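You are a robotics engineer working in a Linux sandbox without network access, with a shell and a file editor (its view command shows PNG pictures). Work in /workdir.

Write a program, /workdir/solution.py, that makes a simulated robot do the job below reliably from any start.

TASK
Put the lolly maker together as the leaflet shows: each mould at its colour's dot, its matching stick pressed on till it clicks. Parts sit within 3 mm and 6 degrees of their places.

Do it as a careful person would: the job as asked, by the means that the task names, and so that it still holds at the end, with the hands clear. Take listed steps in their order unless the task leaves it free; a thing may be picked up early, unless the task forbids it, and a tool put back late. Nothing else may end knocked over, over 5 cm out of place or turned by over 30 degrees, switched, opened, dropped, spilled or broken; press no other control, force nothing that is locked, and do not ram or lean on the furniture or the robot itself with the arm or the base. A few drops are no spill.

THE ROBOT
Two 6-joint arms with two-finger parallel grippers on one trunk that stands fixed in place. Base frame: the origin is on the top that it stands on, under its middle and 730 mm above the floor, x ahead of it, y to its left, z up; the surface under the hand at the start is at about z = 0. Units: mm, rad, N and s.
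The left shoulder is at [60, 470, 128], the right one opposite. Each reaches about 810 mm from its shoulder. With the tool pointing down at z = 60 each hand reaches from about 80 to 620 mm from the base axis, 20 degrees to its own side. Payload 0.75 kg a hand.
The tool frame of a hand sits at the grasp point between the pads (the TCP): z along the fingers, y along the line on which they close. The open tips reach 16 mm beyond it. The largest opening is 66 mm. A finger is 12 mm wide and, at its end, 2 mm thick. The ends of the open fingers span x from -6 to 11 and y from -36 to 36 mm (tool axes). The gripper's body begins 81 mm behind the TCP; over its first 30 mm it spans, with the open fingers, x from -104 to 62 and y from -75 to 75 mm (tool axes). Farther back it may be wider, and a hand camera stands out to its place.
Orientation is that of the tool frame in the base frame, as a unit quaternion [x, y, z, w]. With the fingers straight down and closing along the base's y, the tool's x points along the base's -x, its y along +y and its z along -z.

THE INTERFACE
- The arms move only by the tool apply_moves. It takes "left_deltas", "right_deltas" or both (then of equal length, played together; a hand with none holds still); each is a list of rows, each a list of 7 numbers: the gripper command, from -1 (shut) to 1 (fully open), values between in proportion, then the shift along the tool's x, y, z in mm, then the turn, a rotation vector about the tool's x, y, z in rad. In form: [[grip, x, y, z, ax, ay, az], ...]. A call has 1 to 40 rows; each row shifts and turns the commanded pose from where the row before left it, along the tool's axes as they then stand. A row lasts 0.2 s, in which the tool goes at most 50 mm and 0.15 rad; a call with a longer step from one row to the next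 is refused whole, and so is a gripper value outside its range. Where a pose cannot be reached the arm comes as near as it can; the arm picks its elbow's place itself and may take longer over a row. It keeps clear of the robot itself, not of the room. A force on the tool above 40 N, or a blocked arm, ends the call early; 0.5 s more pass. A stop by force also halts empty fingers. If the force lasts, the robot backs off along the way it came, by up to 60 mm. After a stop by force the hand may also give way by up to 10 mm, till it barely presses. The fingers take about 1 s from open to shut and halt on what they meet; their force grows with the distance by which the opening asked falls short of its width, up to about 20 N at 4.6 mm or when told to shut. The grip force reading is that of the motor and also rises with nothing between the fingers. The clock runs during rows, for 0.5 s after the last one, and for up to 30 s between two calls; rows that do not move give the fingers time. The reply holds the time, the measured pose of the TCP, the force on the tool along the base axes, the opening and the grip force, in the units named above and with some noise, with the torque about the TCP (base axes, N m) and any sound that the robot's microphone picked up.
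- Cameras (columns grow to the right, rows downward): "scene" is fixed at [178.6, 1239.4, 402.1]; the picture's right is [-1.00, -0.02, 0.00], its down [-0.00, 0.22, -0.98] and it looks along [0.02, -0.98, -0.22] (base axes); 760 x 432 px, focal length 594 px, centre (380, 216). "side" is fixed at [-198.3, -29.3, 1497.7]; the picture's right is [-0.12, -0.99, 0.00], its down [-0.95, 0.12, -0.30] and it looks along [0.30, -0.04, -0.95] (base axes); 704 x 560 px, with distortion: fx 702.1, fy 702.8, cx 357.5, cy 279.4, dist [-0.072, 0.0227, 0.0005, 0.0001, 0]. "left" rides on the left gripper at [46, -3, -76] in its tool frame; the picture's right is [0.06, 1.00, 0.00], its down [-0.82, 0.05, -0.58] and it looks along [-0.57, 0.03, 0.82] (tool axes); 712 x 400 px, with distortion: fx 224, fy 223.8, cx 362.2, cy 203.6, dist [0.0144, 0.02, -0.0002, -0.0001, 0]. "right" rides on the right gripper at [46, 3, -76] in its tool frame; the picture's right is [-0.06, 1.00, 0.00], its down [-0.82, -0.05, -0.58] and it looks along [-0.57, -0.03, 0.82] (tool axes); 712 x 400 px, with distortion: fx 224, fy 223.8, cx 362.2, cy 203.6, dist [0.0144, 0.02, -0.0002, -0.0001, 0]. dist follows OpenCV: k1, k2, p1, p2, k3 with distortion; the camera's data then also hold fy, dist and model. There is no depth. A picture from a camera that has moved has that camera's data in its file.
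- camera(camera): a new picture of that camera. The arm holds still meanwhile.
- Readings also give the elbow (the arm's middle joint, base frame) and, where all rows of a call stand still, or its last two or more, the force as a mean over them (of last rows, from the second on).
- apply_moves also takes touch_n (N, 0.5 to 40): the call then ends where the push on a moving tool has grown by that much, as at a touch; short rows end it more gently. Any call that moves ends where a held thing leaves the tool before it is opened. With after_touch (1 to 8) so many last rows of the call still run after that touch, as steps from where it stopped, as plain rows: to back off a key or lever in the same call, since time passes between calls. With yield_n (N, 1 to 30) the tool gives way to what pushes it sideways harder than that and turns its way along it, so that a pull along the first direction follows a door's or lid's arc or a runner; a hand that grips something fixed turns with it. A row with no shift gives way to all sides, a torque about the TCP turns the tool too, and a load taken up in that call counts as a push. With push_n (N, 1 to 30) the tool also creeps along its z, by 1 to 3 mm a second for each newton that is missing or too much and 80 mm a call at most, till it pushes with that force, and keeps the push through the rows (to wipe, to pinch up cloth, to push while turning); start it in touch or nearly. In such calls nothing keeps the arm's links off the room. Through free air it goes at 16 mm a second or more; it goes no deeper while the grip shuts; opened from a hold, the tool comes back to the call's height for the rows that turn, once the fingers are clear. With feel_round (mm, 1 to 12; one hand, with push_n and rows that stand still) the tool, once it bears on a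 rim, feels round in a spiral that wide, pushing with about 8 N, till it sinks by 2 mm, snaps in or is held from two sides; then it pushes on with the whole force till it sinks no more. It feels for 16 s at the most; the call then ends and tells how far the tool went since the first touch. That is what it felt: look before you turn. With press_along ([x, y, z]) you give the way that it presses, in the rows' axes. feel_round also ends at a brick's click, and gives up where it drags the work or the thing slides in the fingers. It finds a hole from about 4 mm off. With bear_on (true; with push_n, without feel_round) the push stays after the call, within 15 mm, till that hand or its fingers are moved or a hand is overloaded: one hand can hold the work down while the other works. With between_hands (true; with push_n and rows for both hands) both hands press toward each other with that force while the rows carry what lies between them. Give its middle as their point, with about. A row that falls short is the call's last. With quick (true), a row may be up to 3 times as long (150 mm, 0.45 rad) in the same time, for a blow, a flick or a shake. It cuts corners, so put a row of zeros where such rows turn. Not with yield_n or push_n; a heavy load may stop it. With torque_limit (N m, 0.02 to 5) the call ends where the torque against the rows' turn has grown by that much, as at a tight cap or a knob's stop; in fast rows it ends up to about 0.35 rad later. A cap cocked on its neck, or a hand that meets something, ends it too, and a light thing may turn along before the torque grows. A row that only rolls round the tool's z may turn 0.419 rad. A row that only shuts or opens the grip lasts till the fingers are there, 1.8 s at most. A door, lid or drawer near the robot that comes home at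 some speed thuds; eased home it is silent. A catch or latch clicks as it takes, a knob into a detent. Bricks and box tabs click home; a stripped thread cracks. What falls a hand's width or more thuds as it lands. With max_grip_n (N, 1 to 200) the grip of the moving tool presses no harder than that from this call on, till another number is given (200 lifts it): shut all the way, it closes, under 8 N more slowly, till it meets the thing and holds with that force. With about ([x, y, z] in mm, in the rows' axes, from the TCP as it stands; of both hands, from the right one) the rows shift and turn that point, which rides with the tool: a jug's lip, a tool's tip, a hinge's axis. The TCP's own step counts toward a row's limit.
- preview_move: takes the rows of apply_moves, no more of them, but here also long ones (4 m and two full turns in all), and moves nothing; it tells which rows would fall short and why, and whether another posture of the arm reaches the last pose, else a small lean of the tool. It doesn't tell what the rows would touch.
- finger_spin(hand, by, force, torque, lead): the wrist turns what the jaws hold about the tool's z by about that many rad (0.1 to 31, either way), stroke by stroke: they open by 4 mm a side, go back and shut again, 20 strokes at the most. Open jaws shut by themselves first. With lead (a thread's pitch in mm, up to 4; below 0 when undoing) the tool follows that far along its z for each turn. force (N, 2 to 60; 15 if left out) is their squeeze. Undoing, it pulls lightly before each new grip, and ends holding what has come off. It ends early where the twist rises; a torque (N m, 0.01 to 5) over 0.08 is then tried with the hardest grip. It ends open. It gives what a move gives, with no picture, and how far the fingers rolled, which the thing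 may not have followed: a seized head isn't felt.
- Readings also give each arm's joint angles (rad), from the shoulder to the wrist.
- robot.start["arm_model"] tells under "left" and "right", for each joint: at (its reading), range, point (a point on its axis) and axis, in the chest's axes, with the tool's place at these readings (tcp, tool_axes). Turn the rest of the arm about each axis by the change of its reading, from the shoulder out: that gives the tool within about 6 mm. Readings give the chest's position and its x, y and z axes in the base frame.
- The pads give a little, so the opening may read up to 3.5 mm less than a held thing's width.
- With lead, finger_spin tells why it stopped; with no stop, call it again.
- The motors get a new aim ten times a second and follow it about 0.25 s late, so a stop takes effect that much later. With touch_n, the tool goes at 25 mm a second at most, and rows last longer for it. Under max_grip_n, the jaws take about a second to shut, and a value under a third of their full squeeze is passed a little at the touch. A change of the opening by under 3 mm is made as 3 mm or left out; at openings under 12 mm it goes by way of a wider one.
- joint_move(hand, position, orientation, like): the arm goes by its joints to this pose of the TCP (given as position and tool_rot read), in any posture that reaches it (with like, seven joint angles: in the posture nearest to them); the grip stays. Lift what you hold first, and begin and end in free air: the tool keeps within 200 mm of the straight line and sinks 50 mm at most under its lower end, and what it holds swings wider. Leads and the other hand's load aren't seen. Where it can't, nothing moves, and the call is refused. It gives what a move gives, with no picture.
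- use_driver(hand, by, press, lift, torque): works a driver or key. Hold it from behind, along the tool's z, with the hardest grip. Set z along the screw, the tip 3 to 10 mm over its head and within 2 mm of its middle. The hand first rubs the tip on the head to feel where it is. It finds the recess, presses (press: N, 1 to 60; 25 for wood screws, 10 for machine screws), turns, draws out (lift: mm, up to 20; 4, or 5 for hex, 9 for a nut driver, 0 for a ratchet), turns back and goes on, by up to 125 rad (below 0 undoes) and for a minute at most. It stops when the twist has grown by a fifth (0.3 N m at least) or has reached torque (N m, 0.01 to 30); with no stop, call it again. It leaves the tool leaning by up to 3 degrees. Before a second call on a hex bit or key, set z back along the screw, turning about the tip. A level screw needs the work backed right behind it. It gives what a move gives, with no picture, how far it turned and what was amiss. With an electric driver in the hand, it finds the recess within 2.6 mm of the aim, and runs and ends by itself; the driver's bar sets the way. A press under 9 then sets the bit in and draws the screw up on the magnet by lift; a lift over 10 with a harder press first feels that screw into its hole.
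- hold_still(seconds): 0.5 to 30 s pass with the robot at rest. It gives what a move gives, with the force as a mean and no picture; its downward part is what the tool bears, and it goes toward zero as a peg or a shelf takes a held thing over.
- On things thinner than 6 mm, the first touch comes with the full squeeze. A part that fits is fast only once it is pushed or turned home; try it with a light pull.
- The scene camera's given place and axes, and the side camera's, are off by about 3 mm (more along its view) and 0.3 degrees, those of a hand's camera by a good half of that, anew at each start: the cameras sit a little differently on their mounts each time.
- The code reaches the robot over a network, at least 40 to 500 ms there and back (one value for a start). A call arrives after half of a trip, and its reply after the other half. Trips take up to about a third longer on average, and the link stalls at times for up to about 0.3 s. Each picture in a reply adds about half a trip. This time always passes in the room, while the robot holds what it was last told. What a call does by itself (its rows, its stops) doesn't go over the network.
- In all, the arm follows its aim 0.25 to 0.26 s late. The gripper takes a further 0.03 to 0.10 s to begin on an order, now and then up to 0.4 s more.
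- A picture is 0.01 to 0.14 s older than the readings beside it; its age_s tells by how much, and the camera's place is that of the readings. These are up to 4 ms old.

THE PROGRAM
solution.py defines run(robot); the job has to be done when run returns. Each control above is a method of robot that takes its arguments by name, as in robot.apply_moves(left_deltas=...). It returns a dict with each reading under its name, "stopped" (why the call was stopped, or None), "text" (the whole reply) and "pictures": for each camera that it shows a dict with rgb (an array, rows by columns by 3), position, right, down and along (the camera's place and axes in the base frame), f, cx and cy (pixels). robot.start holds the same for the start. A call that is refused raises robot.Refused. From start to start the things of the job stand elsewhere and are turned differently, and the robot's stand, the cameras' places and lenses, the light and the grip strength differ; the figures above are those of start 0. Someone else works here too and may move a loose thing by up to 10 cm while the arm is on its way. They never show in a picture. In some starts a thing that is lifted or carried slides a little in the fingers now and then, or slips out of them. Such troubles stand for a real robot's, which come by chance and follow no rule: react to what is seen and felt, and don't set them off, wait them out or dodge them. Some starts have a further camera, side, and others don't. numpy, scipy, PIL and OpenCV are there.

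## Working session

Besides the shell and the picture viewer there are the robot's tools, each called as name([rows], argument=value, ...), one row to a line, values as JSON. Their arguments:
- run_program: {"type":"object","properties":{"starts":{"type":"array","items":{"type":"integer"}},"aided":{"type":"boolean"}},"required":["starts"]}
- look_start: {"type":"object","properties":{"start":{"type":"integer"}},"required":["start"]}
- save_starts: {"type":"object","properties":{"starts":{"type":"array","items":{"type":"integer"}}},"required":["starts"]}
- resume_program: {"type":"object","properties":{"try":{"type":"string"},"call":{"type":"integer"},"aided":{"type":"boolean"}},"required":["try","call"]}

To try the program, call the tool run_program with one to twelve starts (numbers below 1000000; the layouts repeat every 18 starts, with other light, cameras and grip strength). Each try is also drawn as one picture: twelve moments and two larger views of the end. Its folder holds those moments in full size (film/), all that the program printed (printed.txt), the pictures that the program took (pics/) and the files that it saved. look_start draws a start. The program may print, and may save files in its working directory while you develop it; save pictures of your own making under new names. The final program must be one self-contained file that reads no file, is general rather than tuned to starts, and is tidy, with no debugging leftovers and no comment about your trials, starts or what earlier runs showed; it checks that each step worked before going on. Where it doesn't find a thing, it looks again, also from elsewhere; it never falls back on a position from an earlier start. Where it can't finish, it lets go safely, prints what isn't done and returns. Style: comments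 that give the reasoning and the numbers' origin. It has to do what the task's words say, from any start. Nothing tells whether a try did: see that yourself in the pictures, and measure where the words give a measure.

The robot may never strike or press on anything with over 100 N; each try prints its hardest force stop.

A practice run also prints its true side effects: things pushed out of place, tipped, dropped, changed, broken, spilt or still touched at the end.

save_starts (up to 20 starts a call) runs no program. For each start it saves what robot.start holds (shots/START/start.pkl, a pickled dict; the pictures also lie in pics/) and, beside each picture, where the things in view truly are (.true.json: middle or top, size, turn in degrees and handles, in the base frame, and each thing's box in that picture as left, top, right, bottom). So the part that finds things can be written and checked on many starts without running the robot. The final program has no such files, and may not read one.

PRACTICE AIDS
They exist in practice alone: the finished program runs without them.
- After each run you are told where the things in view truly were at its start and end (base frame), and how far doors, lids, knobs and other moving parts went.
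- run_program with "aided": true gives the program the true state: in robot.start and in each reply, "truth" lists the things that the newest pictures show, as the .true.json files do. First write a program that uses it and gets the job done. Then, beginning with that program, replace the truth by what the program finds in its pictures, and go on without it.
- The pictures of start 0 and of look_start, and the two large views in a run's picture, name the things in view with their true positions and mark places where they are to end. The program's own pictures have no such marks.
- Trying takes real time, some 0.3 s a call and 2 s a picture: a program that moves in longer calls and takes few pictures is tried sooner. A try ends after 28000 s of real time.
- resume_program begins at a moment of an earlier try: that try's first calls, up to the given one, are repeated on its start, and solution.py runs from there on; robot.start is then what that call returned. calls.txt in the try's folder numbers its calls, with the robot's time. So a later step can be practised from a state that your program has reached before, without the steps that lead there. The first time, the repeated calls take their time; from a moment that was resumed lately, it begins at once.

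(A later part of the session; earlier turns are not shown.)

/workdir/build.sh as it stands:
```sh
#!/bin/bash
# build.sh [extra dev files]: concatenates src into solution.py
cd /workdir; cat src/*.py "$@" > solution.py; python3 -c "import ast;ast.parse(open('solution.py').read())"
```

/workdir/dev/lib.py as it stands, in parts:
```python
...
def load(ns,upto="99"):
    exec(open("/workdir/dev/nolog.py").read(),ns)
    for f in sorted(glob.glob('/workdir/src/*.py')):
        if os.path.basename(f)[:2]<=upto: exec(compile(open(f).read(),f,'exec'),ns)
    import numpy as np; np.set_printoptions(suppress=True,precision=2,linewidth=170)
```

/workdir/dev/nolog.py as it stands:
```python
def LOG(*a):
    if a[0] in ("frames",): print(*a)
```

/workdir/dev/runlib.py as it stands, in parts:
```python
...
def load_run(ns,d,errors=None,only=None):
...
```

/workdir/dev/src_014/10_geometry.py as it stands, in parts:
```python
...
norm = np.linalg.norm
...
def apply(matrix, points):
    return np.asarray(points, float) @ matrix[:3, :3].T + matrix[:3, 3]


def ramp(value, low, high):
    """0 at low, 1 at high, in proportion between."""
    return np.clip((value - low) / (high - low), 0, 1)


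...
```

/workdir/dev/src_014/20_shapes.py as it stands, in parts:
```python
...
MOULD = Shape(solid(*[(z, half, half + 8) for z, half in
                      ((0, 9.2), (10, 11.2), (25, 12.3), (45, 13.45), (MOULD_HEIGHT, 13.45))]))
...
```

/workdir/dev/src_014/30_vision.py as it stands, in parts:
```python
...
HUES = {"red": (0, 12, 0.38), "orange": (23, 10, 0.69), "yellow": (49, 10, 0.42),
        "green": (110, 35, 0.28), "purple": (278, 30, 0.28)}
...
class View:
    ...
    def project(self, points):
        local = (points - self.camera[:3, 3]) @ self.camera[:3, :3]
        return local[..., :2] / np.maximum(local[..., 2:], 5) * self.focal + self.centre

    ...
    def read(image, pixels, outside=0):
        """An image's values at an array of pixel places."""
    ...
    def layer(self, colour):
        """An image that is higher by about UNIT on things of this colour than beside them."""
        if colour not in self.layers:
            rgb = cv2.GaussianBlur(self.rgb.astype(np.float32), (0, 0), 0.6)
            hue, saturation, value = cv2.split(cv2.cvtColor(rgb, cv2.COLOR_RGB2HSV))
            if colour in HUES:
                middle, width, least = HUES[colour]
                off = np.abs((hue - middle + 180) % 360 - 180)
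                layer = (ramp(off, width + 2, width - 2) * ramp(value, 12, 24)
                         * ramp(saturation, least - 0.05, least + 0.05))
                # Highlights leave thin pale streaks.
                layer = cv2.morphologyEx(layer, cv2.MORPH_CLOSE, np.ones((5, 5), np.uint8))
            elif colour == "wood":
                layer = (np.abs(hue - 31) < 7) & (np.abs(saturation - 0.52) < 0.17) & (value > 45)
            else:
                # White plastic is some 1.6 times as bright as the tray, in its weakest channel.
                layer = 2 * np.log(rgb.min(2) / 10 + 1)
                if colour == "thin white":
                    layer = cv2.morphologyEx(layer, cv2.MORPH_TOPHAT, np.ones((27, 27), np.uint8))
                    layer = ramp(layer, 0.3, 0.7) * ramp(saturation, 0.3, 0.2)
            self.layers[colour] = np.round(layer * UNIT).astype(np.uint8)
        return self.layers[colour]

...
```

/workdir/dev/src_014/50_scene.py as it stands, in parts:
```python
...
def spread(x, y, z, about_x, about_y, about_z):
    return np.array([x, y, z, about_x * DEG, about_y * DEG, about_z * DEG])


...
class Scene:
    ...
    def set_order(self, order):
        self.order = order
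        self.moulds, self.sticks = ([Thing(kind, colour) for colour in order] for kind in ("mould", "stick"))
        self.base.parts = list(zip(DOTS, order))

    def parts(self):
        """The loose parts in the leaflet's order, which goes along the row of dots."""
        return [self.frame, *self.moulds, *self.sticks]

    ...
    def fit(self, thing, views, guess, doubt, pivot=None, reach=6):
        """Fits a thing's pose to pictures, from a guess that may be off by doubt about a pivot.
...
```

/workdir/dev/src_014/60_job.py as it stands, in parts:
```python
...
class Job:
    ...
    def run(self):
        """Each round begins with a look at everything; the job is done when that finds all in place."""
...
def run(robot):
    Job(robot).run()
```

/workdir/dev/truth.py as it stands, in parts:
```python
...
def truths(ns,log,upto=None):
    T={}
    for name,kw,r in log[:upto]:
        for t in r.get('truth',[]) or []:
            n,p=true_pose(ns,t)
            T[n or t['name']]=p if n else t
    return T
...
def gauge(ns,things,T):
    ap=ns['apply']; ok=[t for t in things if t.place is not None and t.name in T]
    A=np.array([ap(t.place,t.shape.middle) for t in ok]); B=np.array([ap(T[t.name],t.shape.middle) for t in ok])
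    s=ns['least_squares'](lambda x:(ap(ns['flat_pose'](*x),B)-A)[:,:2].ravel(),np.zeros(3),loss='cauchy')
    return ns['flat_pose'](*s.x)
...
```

```bash
cd /workdir && python3 dev/ins.py runs/014_start3 179 225 d | grep -v "settle\|base" | cut -c1-200; python3 dev/ins.py runs/014_start2 204 212 m | cut -c1-200;  python3 dev/ins.py runs/014_start3 179 225 d >/dev/null
```

```text
179 fit orange mould n84 sh1.00 moved 0.3/0.7 z78.6 -1.1,0.2,-1.4 ax0.5 ro0.6
181 fit orange mould n82 sh0.71 moved 0.3/3.0 z114.6 -1.2,0.7,-0.4 ax1.6 ro3.1
181 fit red mould n69 sh1.00 moved 1.1/0.9 z15.7 -1.6,1.8,-0.4 ax3.0 ro1.0
184 fit orange mould n83 sh0.67 moved 1.0/1.3 z71.3 -1.5,0.6,-1.7 ax1.5 ro3.5
199 short -1.4 [  6.9 -13.3  14.6]
201 fit orange mould n62 sh0.98 moved 7.2/9.9 z16.4 -2.2,-6.7,-0.3 ax10.0 ro3.2
202 seated 7.1 10.1
202 LEG orange mould Ly0 7.0 True
203 fit orange mould n54 sh0.85 moved 1.3/2.0 z15.6 -2.9,-7.0,-1.3 ax11.8 ro4.6
205 fit orange mould n77 sh0.81 moved 0.3/1.9 z15.6 -2.7,-7.3,-1.3 ax11.9 ro6.1
212 fit orange mould n46 sh0.87 moved 8.5/22.0 z14.2 -1.3,1.5,-2.4 ax10.2 ro9.6
212 fit red mould n118 sh0.96 moved 1.6/1.2 z15.8 -1.5,1.6,-0.2 ax1.9 ro0.8
215 fit orange mould n57 sh0.95 moved 5.6/17.0 z28.8 -1.6,-7.0,-0.1 ax21.2 ro6.2
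215 fit red mould n120 sh0.99 moved 0.9/2.5 z15.8 -1.4,0.6,-0.2 ax0.9 ro2.3
222 short -0.6 [ 0.7 -7.4 13.8]
224 fit orange mould n50 sh0.92 moved 0.9/3.5 z14.6 -1.2,-2.7,-1.4 ax3.3 ro2.3
225 seated 2.0 3.8
225 LEG yellow mould Ly0 4.9 True
204   l rows1 [267.1 -52.9 147.2] F[  6. -15.   0.] o42.1 g24.1  
205 settle 1 [[-1.2, 0.2, -0.9]]
205 fit orange mould n64 sh0.98 moved 1.4/2.1 z74.3 -0.2,4.7,-3.8 ax10.3 ro0.4
205 fit base n22 sh0.86 moved 0.3/0.1 z0.4 0.0,-1.1,0.4 ax0.2 ro0.0
205 fit red mould n41 sh0.98 moved 1.4/0.3 z14.1 -0.5,0.1,-1.9 ax0.6 ro0.4
206   l rows3 [268.3 -52.3 142.9] F[-7. 16. -4.] o42.1 g24.0  
207 settle 0 [[-0.0, 0.8, -2.2]]
207   l rows2 [267.6 -52.5 137.3] F[ 3. -4.  5.] o42.1 g24.0  
208   l rows1 [267.3 -54.7 137.5] F[ 2. -4. 11.] o42.1 g23.8  
209   l rows2 [268.2 -56.1 136.9] F[ 4. -9. 16.] o42.1 g23.6  
210 short 47.8 [ 3.6 -8.6 16.2]
210 retry 
210   l rows9 [268.5 -55.8 147. ] F[ 0. -1. -7.] o42.1 g23.5  
211   l rows3 [268.4 -53.2 146.4] F[-9. 17. -5.] o42.1 g24.2  
212 settle 0 [[0.2, -0.3, -1.7]]
212 fit orange mould n67 sh0.97 moved 2.3/1.1 z75.9 -0.4,1.5,-2.1 ax0.5 ro0.5
212 fit base n19 sh0.95 moved 0.4/0.1 z0.4 -0.1,-1.5,0.4 ax0.2 ro0.0
212 fit red mould n40 sh0.97 moved 0.8/0.5 z14.7 -0.5,-0.1,-1.3 ax0.7 ro0.5
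```

View /workdir/v/t.png

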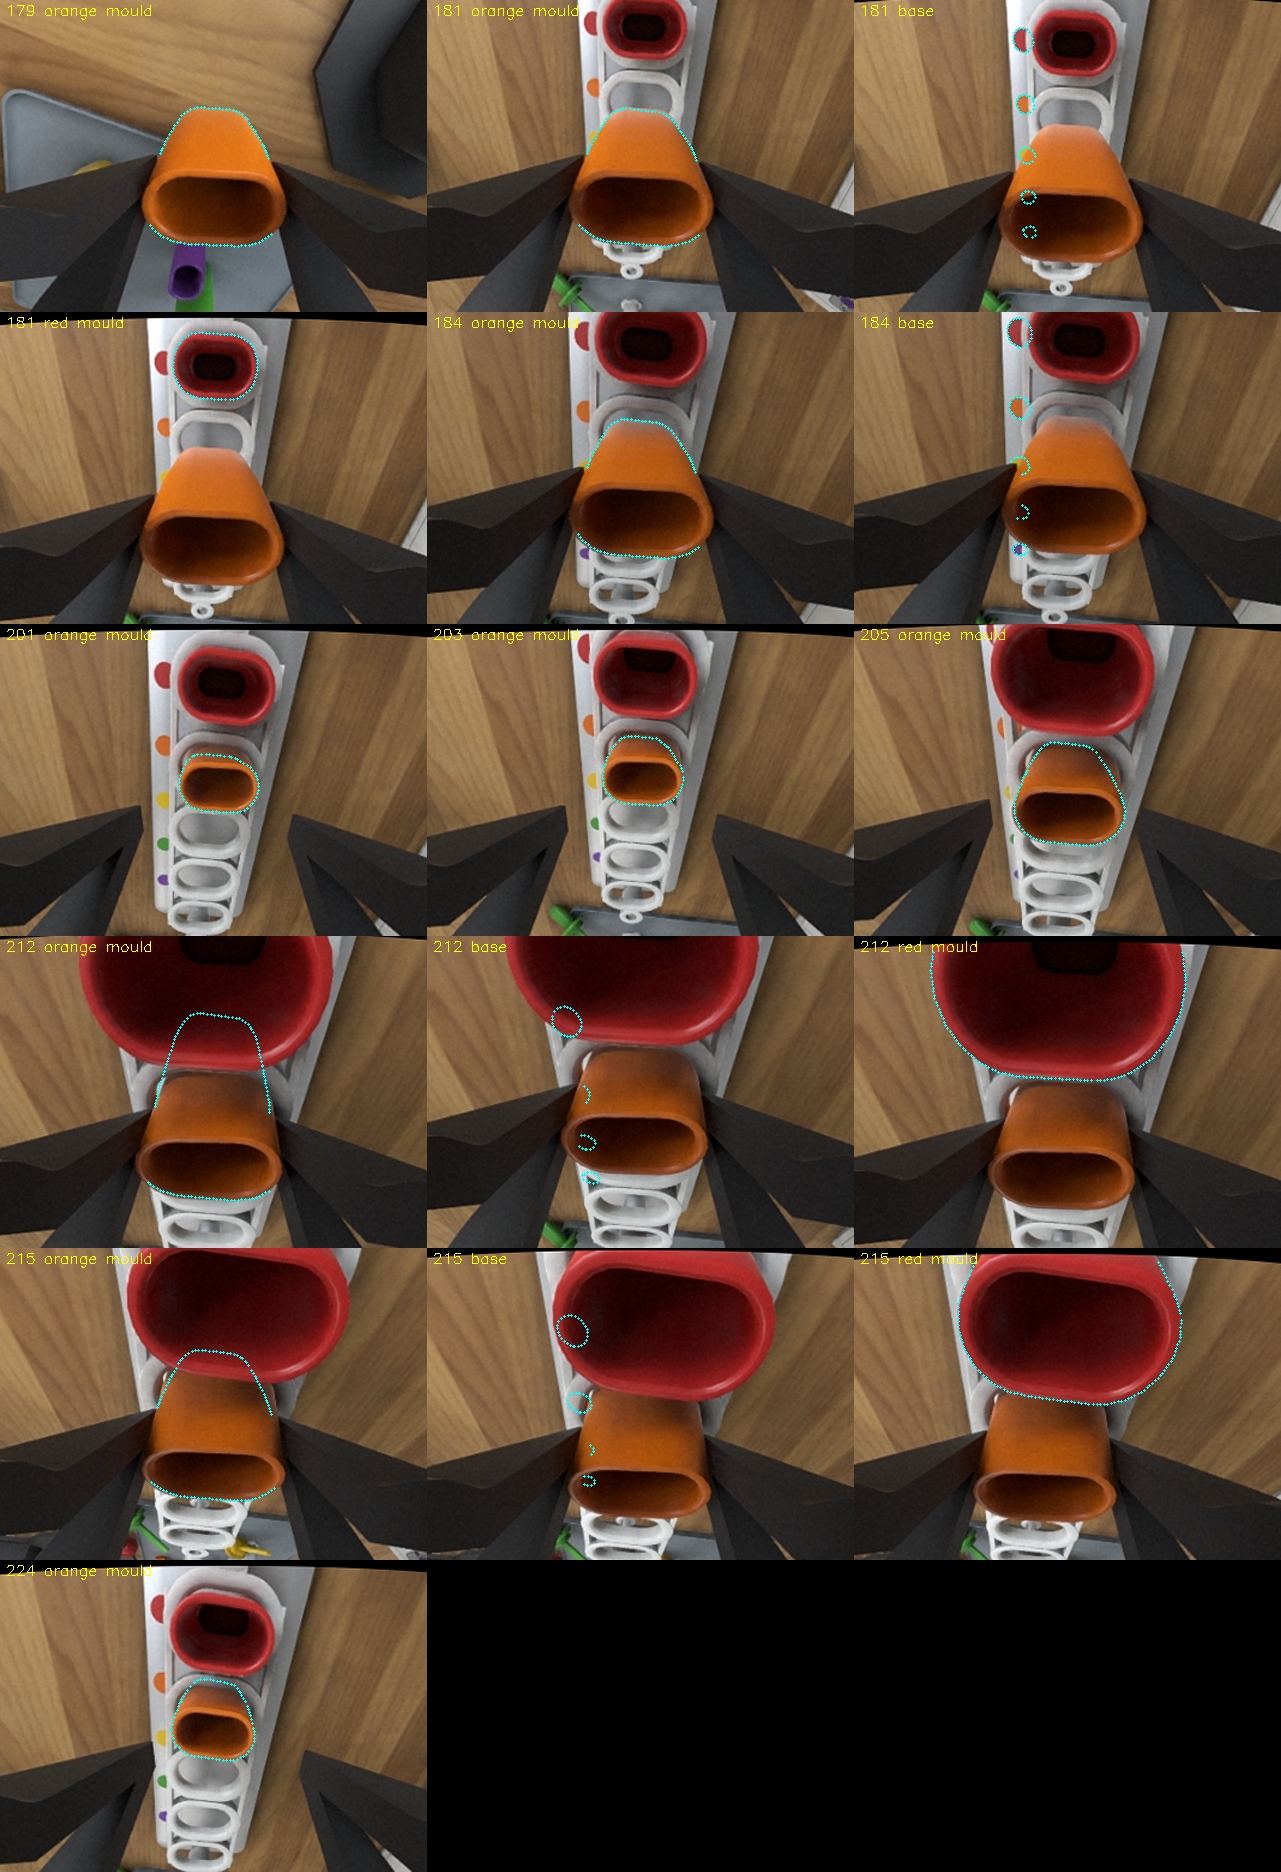

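```bash
cd /workdir && cat > dev/c1.py <<'EOF'
import sys; sys.path.insert(0,'dev'); import lib,runlib,pickle,glob; lib.load(globals(),'55')
np.set_printoptions(precision=2,suppress=True,linewidth=200)
def hsv(v):
    return cv2.split(cv2.cvtColor(cv2.GaussianBlur(v.rgb.astype(np.float32),(0,0),.6),cv2.COLOR_RGB2HSV))
for d,vn in (('014_start3',184),('014_start3',201),('014_start2',205)):
    log,arms,views=runlib.load_run(globals(),'runs/'+d,only=[vn]); v=views[vn]
    f=[w for k,w,i in pickle.load(open(f'runs/{d}/notes.pkl','rb')) if k=='fit' and w[5]==vn and w[0]=='orange mould'][0]
    px=v.project(apply(f[2],MOULD.vertices)); c=int(px[:,0].mean()); r=int(px[:,1].min())
    h,s,val=hsv(v); print(d,vn); 
    for im,k in((h,1),(s,100),(val,1)): print((im[r-14:r+24:2,c-2:c+3].mean(1)*k).round().astype(int))
for d in sorted(glob.glob('runs/01[34]*'))+sorted(glob.glob('runs/008*')):
    try: log,arms,views=runlib.load_run(globals(),d,only=range(0,100))
    except Exception as e: print(d,e); continue
    W=[];O=[]
    for v in list(views.values())[::3]:
        h,s,val=hsv(v); ok=(v.blind==0)&(val>30)&(h>8)&(h<45)
        W.append(np.c_[h,][ok&(s>.3)&(s<.66)][::7]); O.append(h[ok&(s>.78)&(h<36)])
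    print(d[5:],'wood',np.percentile(np.concatenate(W),[.5,2,10,50,90]).round(1),'orange',np.percentile(np.concatenate(O),[10,50,90]).round(1))
EOF
python3 dev/c1.py
```

```text
014_start3 184
[ 74   9  11  15  20 270 205 135  15  18  17  17  19  19  20  21  22  23  24]
[ 7  9 11 14  8  1  2  3 19 29 36 43 51 59 63 69 75 77 80]
[120 117 115 104  92  91  93  96 133 149 148 152 158 161 165 169 175 180 179]
014_start3 201
[ 7 11  8 11 17 19 18 18 19 20 22 24 25 23 17 20 20 20 20]
[ 9 10 13 23 41 53 58 61 65 71 78 79 80 77 97 94 91 89 91]
[132 129 121 100  92 102 115 126 136 149 156 190 202 151  50  42  42  43  43]
014_start2 205
[31 34 33 30 20 18 18 18 20 22 23 23 22 14 13 14 13 11  9]
[  9  11  10  11  24  43  54  60  70  83  83  83  81  97  94  95  97  94 100]
[125 136 142 141 158 187 188 185 178 162 162 152 121  40  25  23  20  17  17]
013_start0 wood [24.5 26.2 27.4 29.9 32.1] orange [16.5 22.2 24.2]
013_start1 wood [23.  28.1 29.5 32.1 34.4] orange [19.4 23.2 25.6]
013_start2 wood [26.8 28.1 29.3 32.  34.5] orange [21.  23.4 25.9]
013_start3 wood [22.  27.7 29.2 31.7 34.1] orange [21.2 23.5 24.8]
013_start4 wood [25.7 27.6 29.5 32.4 35.4] orange [18.  24.  25.9]
013_start5 wood [25.4 26.9 28.2 30.5 32.9] orange [20.3 22.6 25.1]
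014_start0 wood [25.2 26.4 27.5 30.1 32.1] orange [20.4 23.5 24.8]
014_start1 wood [23.2 28.1 29.5 32.1 34.4] orange [19.8 23.2 25.6]
014_start2 wood [26.9 28.2 29.3 32.  34.5] orange [20.8 23.3 26. ]
014_start3 wood [23.1 27.7 29.2 31.8 34.1] orange [14.9 23.2 25.9]
008_start0 wood [24.2 26.1 27.3 29.6 32. ] orange [20.1 22.2 34.4]
008_start1 wood [24.  28.  29.2 31.6 34.4] orange [21.4 23.2 24.9]
008_start10 wood [26.5 28.6 29.7 33.1 37.3] orange [17.4 24.8 27.4]
008_start11 wood [25.  26.4 28.  31.2 34.6] orange [21.8 24.2 26. ]
008_start13 wood [20.6 25.7 27.4 30.5 34.1] orange [20.  23.5 26.3]
008_start14 wood [23.6 25.7 27.2 30.1 34.1] orange [18.1 21.7 23.1]
008_start15 wood [25.6 27.9 29.1 31.3 33.6] orange [21.  22.6 24.3]
008_start17 wood [23.2 26.6 27.7 29.8 32.2] orange [20.2 22.8 25.3]
008_start2 wood [25.8 27.9 29.  31.2 34. ] orange [20.4 23.2 25.8]
008_start3 wood [21.8 27.5 29.  31.3 34.1] orange [17.1 23.3 25.5]
008_start8 wood [22.9 27.1 28.3 30.7 33.5] orange [21.2 23.6 26.6]
008_start9 wood [19.3 27.3 28.8 30.7 32.9] orange [16.3 23.  25.7]
```

```bash
cd /workdir && cat dev/truth.py dev/lib.py && python3 - <<'EOF'
s=open('/workdir/src/30_vision.py').read()
old='''                # Highlights leave thin pale streaks.
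'''
new='''                if colour == "orange":
                    # A flank that mirrors white plastic pales, but at a hue of 17 to 22, redder than wood.
                    pale = ramp(np.abs(hue - 18), 6.5, 4.5) * ramp(saturation, 0.2, 0.3) * ramp(value, 40, 60)
                    layer = np.maximum(layer, cv2.morphologyEx(pale, cv2.MORPH_OPEN, np.ones((3, 3), np.uint8)))
                # Highlights leave thin pale streaks.
'''
assert old in s
open('/workdir/src/30_vision.py','w').write(s.replace(old,new))
EOF
cat > dev/c2.py <<'EOF'
# c2.py colour run...: refits logged single-view fits and compares old/new errors against the truth
import sys; sys.path.insert(0,'dev'); import lib,runlib,truth,pickle,glob; lib.load(globals(),'55')
np.set_printoptions(precision=1,suppress=True,linewidth=200)
res={}
for d in [d for a in sys.argv[2:] for d in sorted(glob.glob(f'runs/{a}*'))]:
    notes=pickle.load(open(d+'/notes.pkl','rb'))
    fits=[w for k,w,i in notes if k=='fit' and w[0].startswith(sys.argv[1]) and w[5]>=i-2 and w[3]>15]
    log,arms,views=runlib.load_run(globals(),d,only={w[5] for w in fits})
    sc=Scene(); sc.set_order(tuple(HUES)); TH={t.name:t for t in [sc.base]+sc.parts()}
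    sv=[n for n in notes if n[0]=='survey'][0]
    for k,t in TH.items(): t.place=sv[1].get(k)
    G=truth.gauge(globals(),list(TH.values()),truth.truths(globals(),log,sv[2]))
    for name,guess,place,n,share,vn in fits:
        T=truth.truths(globals(),log,vn+1)
        if name not in truth.truths(globals(),log[vn:vn+1]): continue
        for k,t in TH.items(): t.place=G@T[k] if k in T else None
        th=TH[name]; true=th.place
        p,n2,s2=sc.fit(th,[views[vn]],true,spread(3,3,3,5,5,6),reach=8)
        e=np.degrees(np.arccos(min(1,abs(p[:3,2]@true[:3,2]))))
        res.setdefault(name,[]).append((norm(apply(p,th.shape.middle)-apply(true,th.shape.middle)),e,s2))
for k,v in res.items():
    v=np.array(v); print(k,len(v),'dist',np.percentile(v[:,0],[50,90,100]),'axis',np.percentile(v[:,1],[50,90,100]),'share',np.percentile(v[:,2],[0,10,50]).round(2)*100)
EOF
python3 dev/c2.py orange 014; cp src/30_vision.py /tmp/new.py; cp dev/src_014/30_vision.py src/; python3 dev/c2.py "" 014; cp /tmp/new.py src/30_vision.py
```

```text
import numpy as np
def true_pose(ns,t):
    """pose of our origin from a truth entry"""
    n=t['name']; sh,tu=ns['shift'],ns['turn']; D=np.pi/180
    off={'stick':-10,'mould':41,'frame':16,'base':32}
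    k=[k for k in off if k in n and 'tray' not in n]
    if not k: return None,None
    k=k[0]
    col=[c for c in ns['HUES'] if c in n]
    return (f'{col[0]} {k}' if col else k), sh(*t['centre'])@tu('z',t['yaw']*D)@tu('y',t.get('tilt',0)*D)@sh(z=-off[k])
def truths(ns,log,upto=None):
    T={}
    for name,kw,r in log[:upto]:
        for t in r.get('truth',[]) or []:
            n,p=true_pose(ns,t)
            T[n or t['name']]=p if n else t
    return T
def err(ns,thing,place,true):
    if place is None: return 'NONE'
    m=thing.shape.middle; d=ns['apply'](place,m)-ns['apply'](true,m)
    ax=np.degrees(np.arccos(np.clip(place[:3,2]@true[:3,2],-1,1)))
    ro=np.degrees(np.arccos(np.clip(abs(place[:3,1]@true[:3,1]),0,1)))
    return f'{d[0]:.1f},{d[1]:.1f},{d[2]:.1f} ax{ax:.1f} ro{ro:.1f}'
def gauge(ns,things,T):
    ap=ns['apply']; ok=[t for t in things if t.place is not None and t.name in T]
    A=np.array([ap(t.place,t.shape.middle) for t in ok]); B=np.array([ap(T[t.name],t.shape.middle) for t in ok])
    s=ns['least_squares'](lambda x:(ap(ns['flat_pose'](*x),B)-A)[:,:2].ravel(),np.zeros(3),loss='cauchy')
    return ns['flat_pose'](*s.x)
def report(ns,things,T):
    G=gauge(ns,things,T); out=[]
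    for t in things:
        if t.place is None: out.append(t.name+':NONE'); continue
        true=G@T[t.name]; m=t.shape.middle; d=np.linalg.norm(ns['apply'](t.place,m)-ns['apply'](true,m))
        ax=np.degrees(np.arccos(np.clip(t.place[:3,2]@true[:3,2],-1,1))); ro=np.degrees(np.arccos(np.clip(abs(t.place[:3,1]@true[:3,1]),0,1)))
        out.append(f'{t.name[0]}{t.kind[0]}:{d:.1f}/{max(ax,ro):.0f}')
    return ' '.join(out)
import glob,pickle,sys,os
def load(ns,upto="99"):
    exec(open("/workdir/dev/nolog.py").read(),ns)
    for f in sorted(glob.glob('/workdir/src/*.py')):
        if os.path.basename(f)[:2]<=upto: exec(compile(open(f).read(),f,'exec'),ns)
    import numpy as np; np.set_printoptions(suppress=True,precision=2,linewidth=170)
orange mould 41 dist [1.7 3.2 4.1] axis [1.3 2.9 5.3] share [ 0. 81. 95.]
orange stick 45 dist [2.  3.1 5.4] axis [1.8 3.  6. ] share [73. 81. 91.]
frame 47 dist [1.7 2.2 2.7] axis [0.5 1.2 1.7] share [65. 71. 88.]
base 71 dist [1.  1.5 2. ] axis [0.4 0.8 1.8] share [ 74.  94. 100.]
red mould 41 dist [1.7 2.5 3.1] axis [1.1 2.2 3.4] share [82. 89. 99.]
orange mould 41 dist [2.3 3.8 6.9] axis [1.4 4.3 9.9] share [ 0. 67. 85.]
yellow mould 35 dist [1.2 1.8 2.5] axis [0.9 1.7 3.8] share [80. 89. 95.]
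green mould 31 dist [1.5 2.7 3.6] axis [0.9 2.1 3.6] share [81. 90. 97.]
purple mould 39 dist [1.3 2.5 4.8] axis [1.9 4.  7.1] share [70. 79. 95.]
red stick 51 dist [1.3 2.7 5.1] axis [ 1.2  3.3 12.5] share [19. 78. 95.]
orange stick 45 dist [1.5 2.5 4.2] axis [1.9 3.4 7.3] share [67. 74. 91.]
yellow stick 65 dist [1.5 2.3 3.2] axis [1.3 2.8 9.1] share [ 5. 85. 97.]
green stick 40 dist [1.4 2.4 3.4] axis [1.5 2.6 4.2] share [84. 91. 96.]
purple stick 41 dist [1.5 2.8 4.1] axis [1.1 2.2 2.7] share [82. 88. 98.]
```

```bash
cd /workdir && cat > dev/c3.py <<'EOF'
import sys; sys.path.insert(0,'dev'); import lib,runlib,truth,pickle,glob; lib.load(globals(),'55')
tiles=[]
for d in ('runs/014_start0','runs/014_start3'):
    notes=pickle.load(open(d+'/notes.pkl','rb'))
    fits=[w for k,w,i in notes if k=='fit' and w[0]=='orange stick' and w[5]>=i-2 and w[3]>15]
    fits=[fits[k] for k in (0,1,-4,-2)]
    log,arms,views=runlib.load_run(globals(),d,only={w[5] for w in fits})
    for w in fits:
        v=views[w[5]]; c=v.project(apply(w[2],(0,0,0))).round().astype(int); x,y=np.clip(c,[70,60],v.size-[70,60])
        a=v.rgb[y-60:y+60,x-70:x+70]; l=(v.layer('orange')[y-60:y+60,x-70:x+70]*7)
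        tiles.append(cv2.resize(np.vstack([a,np.dstack([l]*3)]),None,fx=1.1,fy=1.1))
cv2.imwrite('v/t.png',np.hstack(tiles)[...,::-1])
EOF
python3 dev/c3.py
```

```text
(no output)
```

View /workdir/v/t.png

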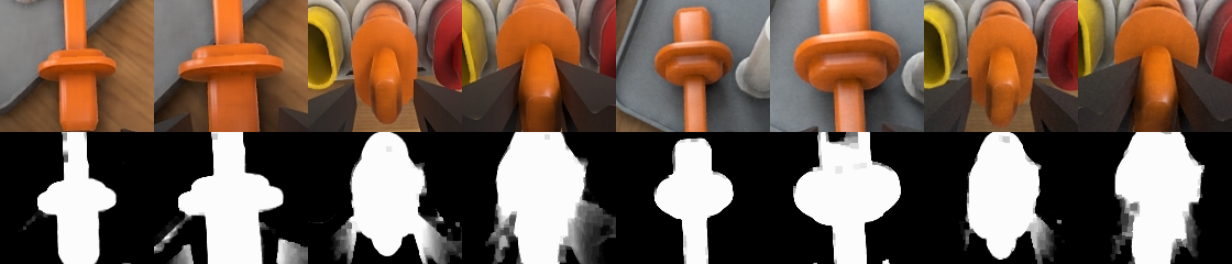

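```bash
cd /workdir && for p in "0.28, 0.38) * ramp(value, 70, 90" "0.35, 0.45) * ramp(value, 70, 90"; do python3 - "$p" <<'EOF'
import re,sys
s=open('/workdir/src/30_vision.py').read()
s=re.sub(r'4\.5\) \* ramp\(saturation, .*\)\n','4.5) * ramp(saturation, '+sys.argv[1]+')\n',s)
open('/workdir/src/30_vision.py','w').write(s)
EOF
echo "$p"; python3 dev/c2.py orange 014 013_start[145]; done
```

```text
0.28, 0.38) * ramp(value, 70, 90
orange mould 74 dist [1.2 2.  4.2] axis [0.8 1.9 3.9] share [ 0. 88. 95.]
orange stick 45 dist [1.9 2.4 5.3] axis [1.7 3.3 8.2] share [79. 88. 95.]
0.35, 0.45) * ramp(value, 70, 90
orange mould 74 dist [1.3 2.  4.2] axis [0.9 1.9 4.1] share [ 0. 88. 96.]
orange stick 45 dist [1.8 2.3 5.2] axis [ 1.7  3.4 10.7] share [73. 88. 95.]
```

```bash
cd /workdir && sed -i 's/ramp(saturation, 0.35, 0.45) \* ramp(value, 70, 90)/ramp(saturation, 0.28, 0.38) * ramp(value, 70, 90)/' src/30_vision.py && grep -n "pale =" src/30_vision.py && ./build.sh dev/rec.py
```

```text
88:                    pale = ramp(np.abs(hue - 18), 6.5, 4.5) * ramp(saturation, 0.28, 0.38) * ramp(value, 70, 90)
```

run_program(starts=[4,5,6,7,8,9,10], aided=true)

```text
start 4: the program ran to its end; ended at 1298 s after 847 calls; force stops 0; side effects: none; picture: runs/015_start4/film.png
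truly, at the start (base frame, mm): lolly maker base middle [280.0, -100.0, 32.0], turned -90.0 degrees; lolly frame middle [433.0, 353.0, 19.0], turned 69.0 degrees; red lolly mould middle [308.0, 186.0, 46.0], turned -87.0 degrees; orange lolly mould middle [162.0, 238.0, 41.0], turned -178.0 degrees; yellow lolly mould middle [289.0, 125.0, 46.0], turned 132.0 degrees; green lolly mould middle [316.0, 274.0, 46.0], turned 1.0 degrees; purple lolly mould middle [224.0, 244.0, 46.0], turned 172.0 degrees; red lolly stick middle [294.0, -390.0, 25.0], turned -167.0 degrees; orange lolly stick middle [259.0, -537.0, 25.0], turned 62.0 degrees; yellow lolly stick middle [409.0, -344.0, 25.0], turned -165.0 degrees; green lolly stick middle [245.0, -316.0, 25.0], turned -155.0 degrees; purple lolly stick middle [394.0, -435.0, 25.0], turned -48.0 degrees; lolly maker parts tray middle [330.0, 242.0, 5.0], turned -87.0 degrees; lolly maker fittings tray middle [337.0, -426.0, 36.0], turned -89.0 degrees; lolly maker leaflet middle [613.0, -31.0, 133.0], turned -90.0 degrees
truly, at the end (base frame, mm): lolly maker base middle [279.0, -100.0, 32.0], turned -90.0 degrees; lolly frame middle [280.0, -100.0, 52.0], turned 90.0 degrees; red lolly mould middle [279.0, -12.0, 57.0], turned 88.0 degrees; orange lolly mould middle [279.0, -56.0, 57.0], turned 91.0 degrees; yellow lolly mould middle [279.0, -100.0, 57.0], turned 90.0 degrees; green lolly mould middle [279.0, -144.0, 57.0], turned -89.0 degrees; purple lolly mould middle [281.0, -187.0, 57.0], turned -90.0 degrees; red lolly stick middle [279.0, -12.0, 88.0], turned 90.0 degrees; orange lolly stick middle [278.0, -56.0, 88.0], turned -89.0 degrees; yellow lolly stick middle [279.0, -100.0, 88.0], turned -90.0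 degrees; green lolly stick middle [280.0, -144.0, 88.0], turned -90.0 degrees; purple lolly stick middle [280.0, -187.0, 88.0], turned -90.0 degrees; lolly maker fittings tray middle [337.0, -426.0, 36.0], turned -89.0 degrees; lolly maker parts tray middle [330.0, 242.0, 5.0], turned -87.0 degrees
The lolly maker is put together.
calls 848 cpu 76

start 5: the program ran to its end; ended at 1028 s after 813 calls; force stops 0; side effects: none; picture: runs/015_start5/film.png
truly, at the start (base frame, mm): lolly maker base middle [280.0, -100.0, 32.0], turned -90.0 degrees; lolly frame middle [441.0, 211.0, 21.0], turned -87.0 degrees; red lolly mould middle [340.0, 183.0, 46.0], turned -74.0 degrees; orange lolly mould middle [290.0, 337.0, 46.0], turned 83.0 degrees; yellow lolly mould middle [231.0, 151.0, 46.0], turned 99.0 degrees; green lolly mould middle [311.0, 289.0, 46.0], turned -94.0 degrees; purple lolly mould middle [217.0, 244.0, 46.0], turned -163.0 degrees; red lolly stick middle [248.0, -463.0, 25.0], turned -70.0 degrees; orange lolly stick middle [223.0, -538.0, 25.0], turned -67.0 degrees; yellow lolly stick middle [418.0, -392.0, 25.0], turned 52.0 degrees; green lolly stick middle [193.0, -365.0, 20.0], turned 165.0 degrees; purple lolly stick middle [378.0, -511.0, 68.0], turned -91.0 degrees; lolly maker parts tray middle [332.0, 232.0, 5.0], turned -94.0 degrees; lolly maker leaflet middle [605.0, -124.0, 133.0], turned -92.0 degrees; lolly maker fittings tray middle [334.0, -460.0, 36.0], turned -91.0 degrees
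truly, at the end (base frame, mm): lolly maker base middle [280.0, -100.0, 32.0], turned -90.0 degrees; lolly frame middle [280.0, -99.0, 52.0], turned -90.0 degrees; red lolly mould middle [280.0, -12.0, 57.0], turned -90.0 degrees; orange lolly mould middle [279.0, -56.0, 57.0], turned 89.0 degrees; yellow lolly mould middle [279.0, -100.0, 57.0], turned 89.0 degrees; green lolly mould middle [280.0, -144.0, 57.0], turned -90.0 degrees; purple lolly mould middle [280.0, -189.0, 57.0], turned -90.0 degrees; red lolly stick middle [280.0, -12.0, 88.0], turned 90.0 degrees; orange lolly stick middle [279.0, -56.0, 88.0], turned -89.0 degrees; yellow lolly stick middle [279.0, -100.0, 89.0], turned -89.0 degrees; green lolly stick middle [198.0, -90.0, 20.0], turned -97.0 degrees; purple lolly stick middle [378.0, -510.0, 68.0], turned -91.0 degrees; lolly maker fittings tray middle [334.0, -459.0, 36.0], turned -91.0 degrees; lolly maker parts tray middle [332.0, 232.0, 5.0], turned -94.0 degrees
Looking again, as stopped in row 11 (right hand): the held thing left the tool; the commanded pose is now the measured one.
Looking again, as no hand can take the green stick.
Looking again, as no hand can take the green stick.
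Looking again, as no hand can take the green stick.
ntimeError: too many setbacks

calls 814 cpu 77

start 6: the program ran to its end; ended at 1223 s after 827 calls; force stops 0; side effects: none; picture: runs/015_start6/film.png
truly, at the start (base frame, mm): lolly maker base middle [280.0, -100.0, 32.0], turned -90.0 degrees; lolly frame middle [399.0, 122.0, 19.0], turned 80.0 degrees; red lolly mould middle [309.0, 170.0, 46.0], turned -90.0 degrees; orange lolly mould middle [226.0, 303.0, 46.0], turned -67.0 degrees; yellow lolly mould middle [282.0, 99.0, 46.0], turned -172.0 degrees; green lolly mould middle [308.0, 280.0, 46.0], turned -90.0 degrees; purple lolly mould middle [158.0, 226.0, 41.0], turned 75.0 degrees; orange lolly stick middle [204.0, -525.0, 25.0], turned 117.0 degrees; yellow lolly stick middle [372.0, -417.0, 25.0], turned -106.0 degrees; green lolly stick middle [200.0, -350.0, 25.0], turned -114.0 degrees; purple lolly stick middle [406.0, -487.0, 24.0], turned 38.0 degrees; lolly maker parts tray middle [334.0, 225.0, 5.0], turned -90.0 degrees; lolly maker leaflet middle [614.0, -74.0, 133.0], turned -89.0 degrees; lolly maker fittings tray middle [305.0, -439.0, 36.0], turned -86.0 degrees
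truly, at the end (base frame, mm): lolly maker base middle [280.0, -100.0, 32.0], turned -90.0 degrees; lolly frame middle [280.0, -99.0, 52.0], turned -90.0 degrees; red lolly mould middle [279.0, -12.0, 57.0], turned 89.0 degrees; orange lolly mould middle [280.0, -56.0, 57.0], turned -90.0 degrees; yellow lolly mould middle [280.0, -100.0, 57.0], turned -89.0 degrees; green lolly mould middle [281.0, -143.0, 57.0], turned -90.0 degrees; purple lolly mould middle [280.0, -187.0, 57.0], turned 92.0 degrees; red lolly stick middle [280.0, -12.0, 88.0], turned -89.0 degrees; orange lolly stick middle [280.0, -56.0, 89.0], turned -88.0 degrees; yellow lolly stick middle [280.0, -100.0, 89.0], turned -89.0 degrees; green lolly stick middle [281.0, -143.0, 88.0], turned -90.0 degrees; purple lolly stick middle [281.0, -187.0, 88.0], turned -89.0 degrees; lolly maker fittings tray middle [305.0, -439.0, 36.0], turned -86.0 degrees; lolly maker parts tray middle [334.0, 225.0, 5.0], turned -90.0 degrees
The lolly maker is put together.
calls 828 cpu 59

start 7: the program ran to its end; ended at 1241 s after 823 calls; force stops 0; side effects: none; picture: runs/015_start7/film.png
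truly, at the start (base frame, mm): lolly maker base middle [294.0, -102.0, 32.0], turned -91.0 degrees; lolly frame middle [397.0, 261.0, 21.0], turned -83.0 degrees; red lolly mould middle [313.0, 194.0, 46.0], turned -149.0 degrees; orange lolly mould middle [192.0, 305.0, 46.0], turned -48.0 degrees; yellow lolly mould middle [262.0, 104.0, 46.0], turned -25.0 degrees; green lolly mould middle [326.0, 268.0, 46.0], turned -67.0 degrees; purple lolly mould middle [227.0, 223.0, 46.0], turned -47.0 degrees; red lolly stick middle [252.0, -373.0, 25.0], turned 79.0 degrees; orange lolly stick middle [260.0, -540.0, 25.0], turned 101.0 degrees; yellow lolly stick middle [429.0, -341.0, 25.0], turned 63.0 degrees; green lolly stick middle [245.0, -286.0, 25.0], turned -131.0 degrees; purple lolly stick middle [426.0, -465.0, 25.0], turned 34.0 degrees; lolly maker parts tray middle [318.0, 251.0, 5.0], turned -83.0 degrees; lolly maker leaflet middle [607.0, -65.0, 133.0], turned -93.0 degrees; lolly maker fittings tray middle [337.0, -418.0, 36.0], turned -91.0 degrees
truly, at the end (base frame, mm): lolly maker base middle [294.0, -102.0, 32.0], turned -91.0 degrees; lolly frame middle [294.0, -102.0, 52.0], turned -91.0 degrees; red lolly mould middle [295.0, -14.0, 57.0], turned -91.0 degrees; orange lolly mould middle [294.0, -57.0, 57.0], turned -90.0 degrees; yellow lolly mould middle [294.0, -101.0, 57.0], turned -91.0 degrees; green lolly mould middle [292.0, -145.0, 57.0], turned -92.0 degrees; purple lolly mould middle [292.0, -190.0, 57.0], turned 89.0 degrees; red lolly stick middle [296.0, -14.0, 89.0], turned 90.0 degrees; orange lolly stick middle [294.0, -57.0, 89.0], turned 90.0 degrees; yellow lolly stick middle [294.0, -101.0, 88.0], turned -91.0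 degrees; green lolly stick middle [292.0, -145.0, 88.0], turned -91.0 degrees; purple lolly stick middle [291.0, -190.0, 88.0], turned -92.0 degrees; lolly maker fittings tray middle [337.0, -418.0, 36.0], turned -91.0 degrees; lolly maker parts tray middle [318.0, 251.0, 5.0], turned -83.0 degrees
The lolly maker is put together.
calls 824 cpu 70

start 8: the program ran to its end; ended at 1274 s after 777 calls; force stops 0; side effects: none; picture: runs/015_start8/film.png
truly, at the start (base frame, mm): lolly maker base middle [342.0, -173.0, 32.0], turned -92.0 degrees; lolly frame middle [430.0, 204.0, 21.0], turned 98.0 degrees; red lolly mould middle [353.0, 132.0, 46.0], turned 0.0 degrees; orange lolly mould middle [218.0, 332.0, 46.0], turned 121.0 degrees; yellow lolly mould middle [260.0, 83.0, 46.0], turned -86.0 degrees; green lolly mould middle [299.0, 251.0, 46.0], turned -86.0 degrees; purple lolly mould middle [218.0, 229.0, 46.0], turned 128.0 degrees; red lolly stick middle [255.0, -510.0, 26.0], turned -49.0 degrees; orange lolly stick middle [338.0, -557.0, 25.0], turned 21.0 degrees; yellow lolly stick middle [429.0, -440.0, 68.0], turned -92.0 degrees; green lolly stick middle [310.0, -356.0, 22.0], turned 66.0 degrees; purple lolly stick middle [465.0, -534.0, 25.0], turned 46.0 degrees; lolly maker parts tray middle [327.0, 198.0, 5.0], turned -86.0 degrees; lolly maker leaflet middle [615.0, -74.0, 133.0], turned -89.0 degrees; lolly maker fittings tray middle [383.0, -489.0, 36.0], turned -92.0 degrees
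truly, at the end (base frame, mm): lolly maker base middle [342.0, -173.0, 32.0], turned -92.0 degrees; lolly frame middle [341.0, -172.0, 52.0], turned 88.0 degrees; red lolly mould middle [344.0, -84.0, 57.0], turned 88.0 degrees; orange lolly mould middle [342.0, -128.0, 57.0], turned -91.0 degrees; yellow lolly mould middle [342.0, -173.0, 57.0], turned -92.0 degrees; green lolly mould middle [339.0, -216.0, 57.0], turned 90.0 degrees; purple lolly mould middle [338.0, -259.0, 57.0], turned 89.0 degrees; red lolly stick middle [344.0, -84.0, 88.0], turned 89.0 degrees; orange lolly stick middle [342.0, -128.0, 89.0], turned -91.0 degrees; yellow lolly stick middle [341.0, -173.0, 88.0], turned -91.0 degrees; green lolly stick middle [340.0, -216.0, 88.0], turned -92.0 degrees; purple lolly stick middle [339.0, -259.0, 88.0], turned -91.0 degrees; lolly maker fittings tray middle [383.0, -489.0, 36.0], turned -92.0 degrees; lolly maker parts tray middle [327.0, 198.0, 5.0], turned -86.0 degrees
The lolly maker is put together.
calls 778 cpu 67

start 9: the program ran to its end; ended at 1176 s after 852 calls; force stops 0; side effects: none; picture: runs/015_start9/film.png
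truly, at the start (base frame, mm): lolly maker base middle [265.0, -240.0, 32.0], turned -87.0 degrees; lolly frame middle [430.0, 212.0, 19.0], turned -53.0 degrees; red lolly mould middle [283.0, 91.0, 46.0], turned 70.0 degrees; orange lolly mould middle [195.0, 315.0, 46.0], turned 31.0 degrees; yellow lolly mould middle [193.0, 74.0, 46.0], turned -91.0 degrees; green lolly mould middle [271.0, 241.0, 46.0], turned 169.0 degrees; purple lolly mould middle [167.0, 192.0, 46.0], turned -21.0 degrees; red lolly stick middle [206.0, -559.0, 26.0], turned 159.0 degrees; orange lolly stick middle [217.0, -666.0, 25.0], turned 19.0 degrees; yellow lolly stick middle [383.0, -454.0, 25.0], turned -40.0 degrees; green lolly stick middle [225.0, -432.0, 25.0], turned -63.0 degrees; purple lolly stick middle [398.0, -577.0, 25.0], turned -22.0 degrees; lolly maker parts tray middle [269.0, 183.0, 5.0], turned -91.0 degrees; lolly maker leaflet middle [537.0, -151.0, 133.0], turned -93.0 degrees; lolly maker fittings tray middle [329.0, -553.0, 36.0], turned -87.0 degrees
truly, at the end (base frame, mm): lolly maker base middle [264.0, -240.0, 32.0], turned -87.0 degrees; lolly frame middle [264.0, -241.0, 52.0], turned -87.0 degrees; red lolly mould middle [260.0, -152.0, 57.0], turned 93.0 degrees; orange lolly mould middle [263.0, -196.0, 57.0], turned 92.0 degrees; yellow lolly mould middle [264.0, -240.0, 57.0], turned -87.0 degrees; green lolly mould middle [266.0, -284.0, 57.0], turned 92.0 degrees; purple lolly mould middle [268.0, -329.0, 57.0], turned 93.0 degrees; red lolly stick middle [259.0, -152.0, 88.0], turned -87.0 degrees; orange lolly stick middle [263.0, -196.0, 88.0], turned -87.0 degrees; yellow lolly stick middle [265.0, -240.0, 88.0], turned -86.0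 degrees; green lolly stick middle [267.0, -284.0, 89.0], turned -86.0 degrees; purple lolly stick middle [269.0, -329.0, 88.0], turned -87.0 degrees; lolly maker fittings tray middle [329.0, -553.0, 36.0], turned -87.0 degrees; lolly maker parts tray middle [269.0, 183.0, 5.0], turned -91.0 degrees; lolly maker leaflet middle [537.0, -151.0, 133.0], turned -93.0 degrees
Looking again, as the frame isn't where it was expected.
The lolly maker is put together.
calls 853 cpu 79

start 10: the program ran to its end; ended at 1094 s after 798 calls; force stops 0; side effects: none; picture: runs/015_start10/film.png
truly, at the start (base frame, mm): lolly maker base middle [280.0, -50.0, 32.0], turned -90.0 degrees; lolly frame middle [410.0, 265.0, 21.0], turned -90.0 degrees; red lolly mould middle [326.0, 193.0, 46.0], turned -81.0 degrees; orange lolly mould middle [149.0, 341.0, 41.0], turned 19.0 degrees; yellow lolly mould middle [158.0, 161.0, 41.0], turned -98.0 degrees; green lolly mould middle [330.0, 309.0, 46.0], turned 118.0 degrees; purple lolly mould middle [248.0, 287.0, 46.0], turned -2.0 degrees; red lolly stick middle [276.0, -338.0, 25.0], turned -175.0 degrees; orange lolly stick middle [301.0, -561.0, 20.0], turned -128.0 degrees; yellow lolly stick middle [430.0, -292.0, 24.0], turned 46.0 degrees; green lolly stick middle [229.0, -287.0, 25.0], turned -105.0 degrees; purple lolly stick middle [421.0, -426.0, 25.0], turned -151.0 degrees; lolly maker parts tray middle [330.0, 265.0, 5.0], turned -90.0 degrees; lolly maker leaflet middle [594.0, 33.0, 133.0], turned -87.0 degrees; lolly maker fittings tray middle [331.0, -369.0, 36.0], turned -89.0 degrees
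truly, at the end (base frame, mm): lolly maker base middle [280.0, -50.0, 32.0], turned -90.0 degrees; lolly frame middle [280.0, -50.0, 52.0], turned 90.0 degrees; red lolly mould middle [280.0, 38.0, 57.0], turned 91.0 degrees; orange lolly mould middle [279.0, -6.0, 57.0], turned 90.0 degrees; yellow lolly mould middle [279.0, -50.0, 57.0], turned -90.0 degrees; green lolly mould middle [279.0, -94.0, 57.0], turned 90.0 degrees; purple lolly mould middle [279.0, -139.0, 57.0], turned -89.0 degrees; red lolly stick middle [280.0, 38.0, 88.0], turned 90.0 degrees; orange lolly stick middle [279.0, -6.0, 89.0], turned -89.0 degrees; yellow lolly stick middle [279.0, -50.0, 88.0], turned -90.0 degrees; green lolly stick middle [279.0, -94.0, 88.0], turned -89.0 degrees; purple lolly stick middle [279.0, -139.0, 88.0], turned -90.0 degrees; lolly maker fittings tray middle [331.0, -369.0, 36.0], turned -89.0 degrees; lolly maker parts tray middle [330.0, 265.0, 5.0], turned -90.0 degrees
The lolly maker is put together.
calls 799 cpu 57
```

```bash
cd /workdir && python3 dev/sum.py 015 | cut -c1-420
```

```text
015_start10 799  f:Lx15 rm:Lx0 om:Ly15<4.4,1.9> ym:Ly15 gm:Ly30 pm:Ly30 rs:Rby135@>Ly70>Lx0[12N,-1] os:Ry63>Rx0[1N,2] ys:Rby75@>Ry63>Rx0[13N,1] gs:Ry90>Rx0[10N,0] ps:Rby105@>Ry77>Rx0[13N,1] 
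   => snaps 5 worst 1.4/1   The lolly maker is put together.
015_start4 848  f:Lx0@>Rx0(retry156)(retry170) rm:Lx0 om:Ly15 ym:Ly30 gm:Ly30 pm:Lx0@>Ry0 rs:Rby120@>Ly63>Rx0[12N,-0] os:Rby120@>Ry63>Rx0[14N,-0] ys:Rby105@>Ry63>Rx0[6N,1] gs:Rby90@>Ry70>Rx0[10N,0] ps:Rby105@>Ry77>Rx0[13N,-0] 
   => snaps 5 worst 2.2/2   The lolly maker is put together.
015_start5 814  f:Lx0@>Rx0 rm:Lx0 om:Ly15 ym:Ry30 gm:Ly30 pm:Lx0@>Ry0 rs:Rby135@>Ly70>Rx0[9N,-0] os:Ry63>Rx0[18N,2] ys:Ry70>Rx0[10N,2] gs:Rby120@>Ry77
   !612 stopped in row 11 (right hand): the held thing left the tool; the commanded pose is now the measured one
  
   !664 no hand can take the green stick
  
   !714 no hand can take the green stick
  
   !764 no hand can take the green stick
  
   !814 no hand can take the green stick
   
   => snaps 3 worst 337.2/108 ['green stick 119.4/108', 'purple stick 337.2/1']  
015_start6 828  f:Lx0@>Rx0 rm:Lx0 om:Ly15 ym:Ly30 gm:Ly30 pm:Lx0@>Ry0 rs:Rx0[14N,0] os:Rby105@>Ry63>Rx0[6N,3] ys:Rby90@>Ry63>Rx0[12N,2] gs:Rby90@>Ry70>Rx0[11N,2] ps:Ry77>Rx0[13N,0] 
   => snaps 5 worst 1.4/4   The lolly maker is put together.
015_start7 824  f:Lx0@>Rx0 rm:Lx0 om:Ly15 ym:Ly30 gm:Lx0@>Ry0 pm:Lx0@>Ry0 rs:Rby90@>Ly70>Rx0[14N,1] os:Rby135@>Ly70>Rx0[9N,2] ys:Rby90@>Ry63>Rx0[16N,2] gs:Rby105@>Ry70>Rx0[16N,1] ps:Ry77>Rx0[13N,-0] 
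   => snaps 5 worst 1.6/2   The lolly maker is put together.
015_start8 778  f:Lx0@>Rx0 rm:Ly30 om:Lx0@>Ry0 ym:Ry15 gm:Lx0@>Ry0 pm:Lx0@>Ry0 rs:Rby120@>Ly77>Rx0[4N,0] os:Ry105@>Ry63>Rx0[9N,1]<3.6,1.1> ys:Rx0[18N,2] gs:Ry90>Rx0[10N,2] ps:Ry77>Rx0[11N,1] 
   => snaps 5 worst 2.2/2   The lolly maker is put together.
015_start9 853  f:Lx0@>Rx0
   !131 the frame isn't where it was expected
   f:Rx0 rm:Ry30 om:Ly45<3.6,8.7> ym:Ry15 gm:Lx0@>Ry0 pm:Lx0@>Ry0 rs:Rby105@>Ry63>Rx0[17N,2] os:Rby105@>Ry63>Rx0[24N,3] ys:Ry63>Rx0[12N,2] gs:Rby105@>Ry70>Rx0[12N,1] ps:Ry77>Rx0[13N,0] 
   => snaps 5 worst 1.3/1   The lolly maker is put together.
```

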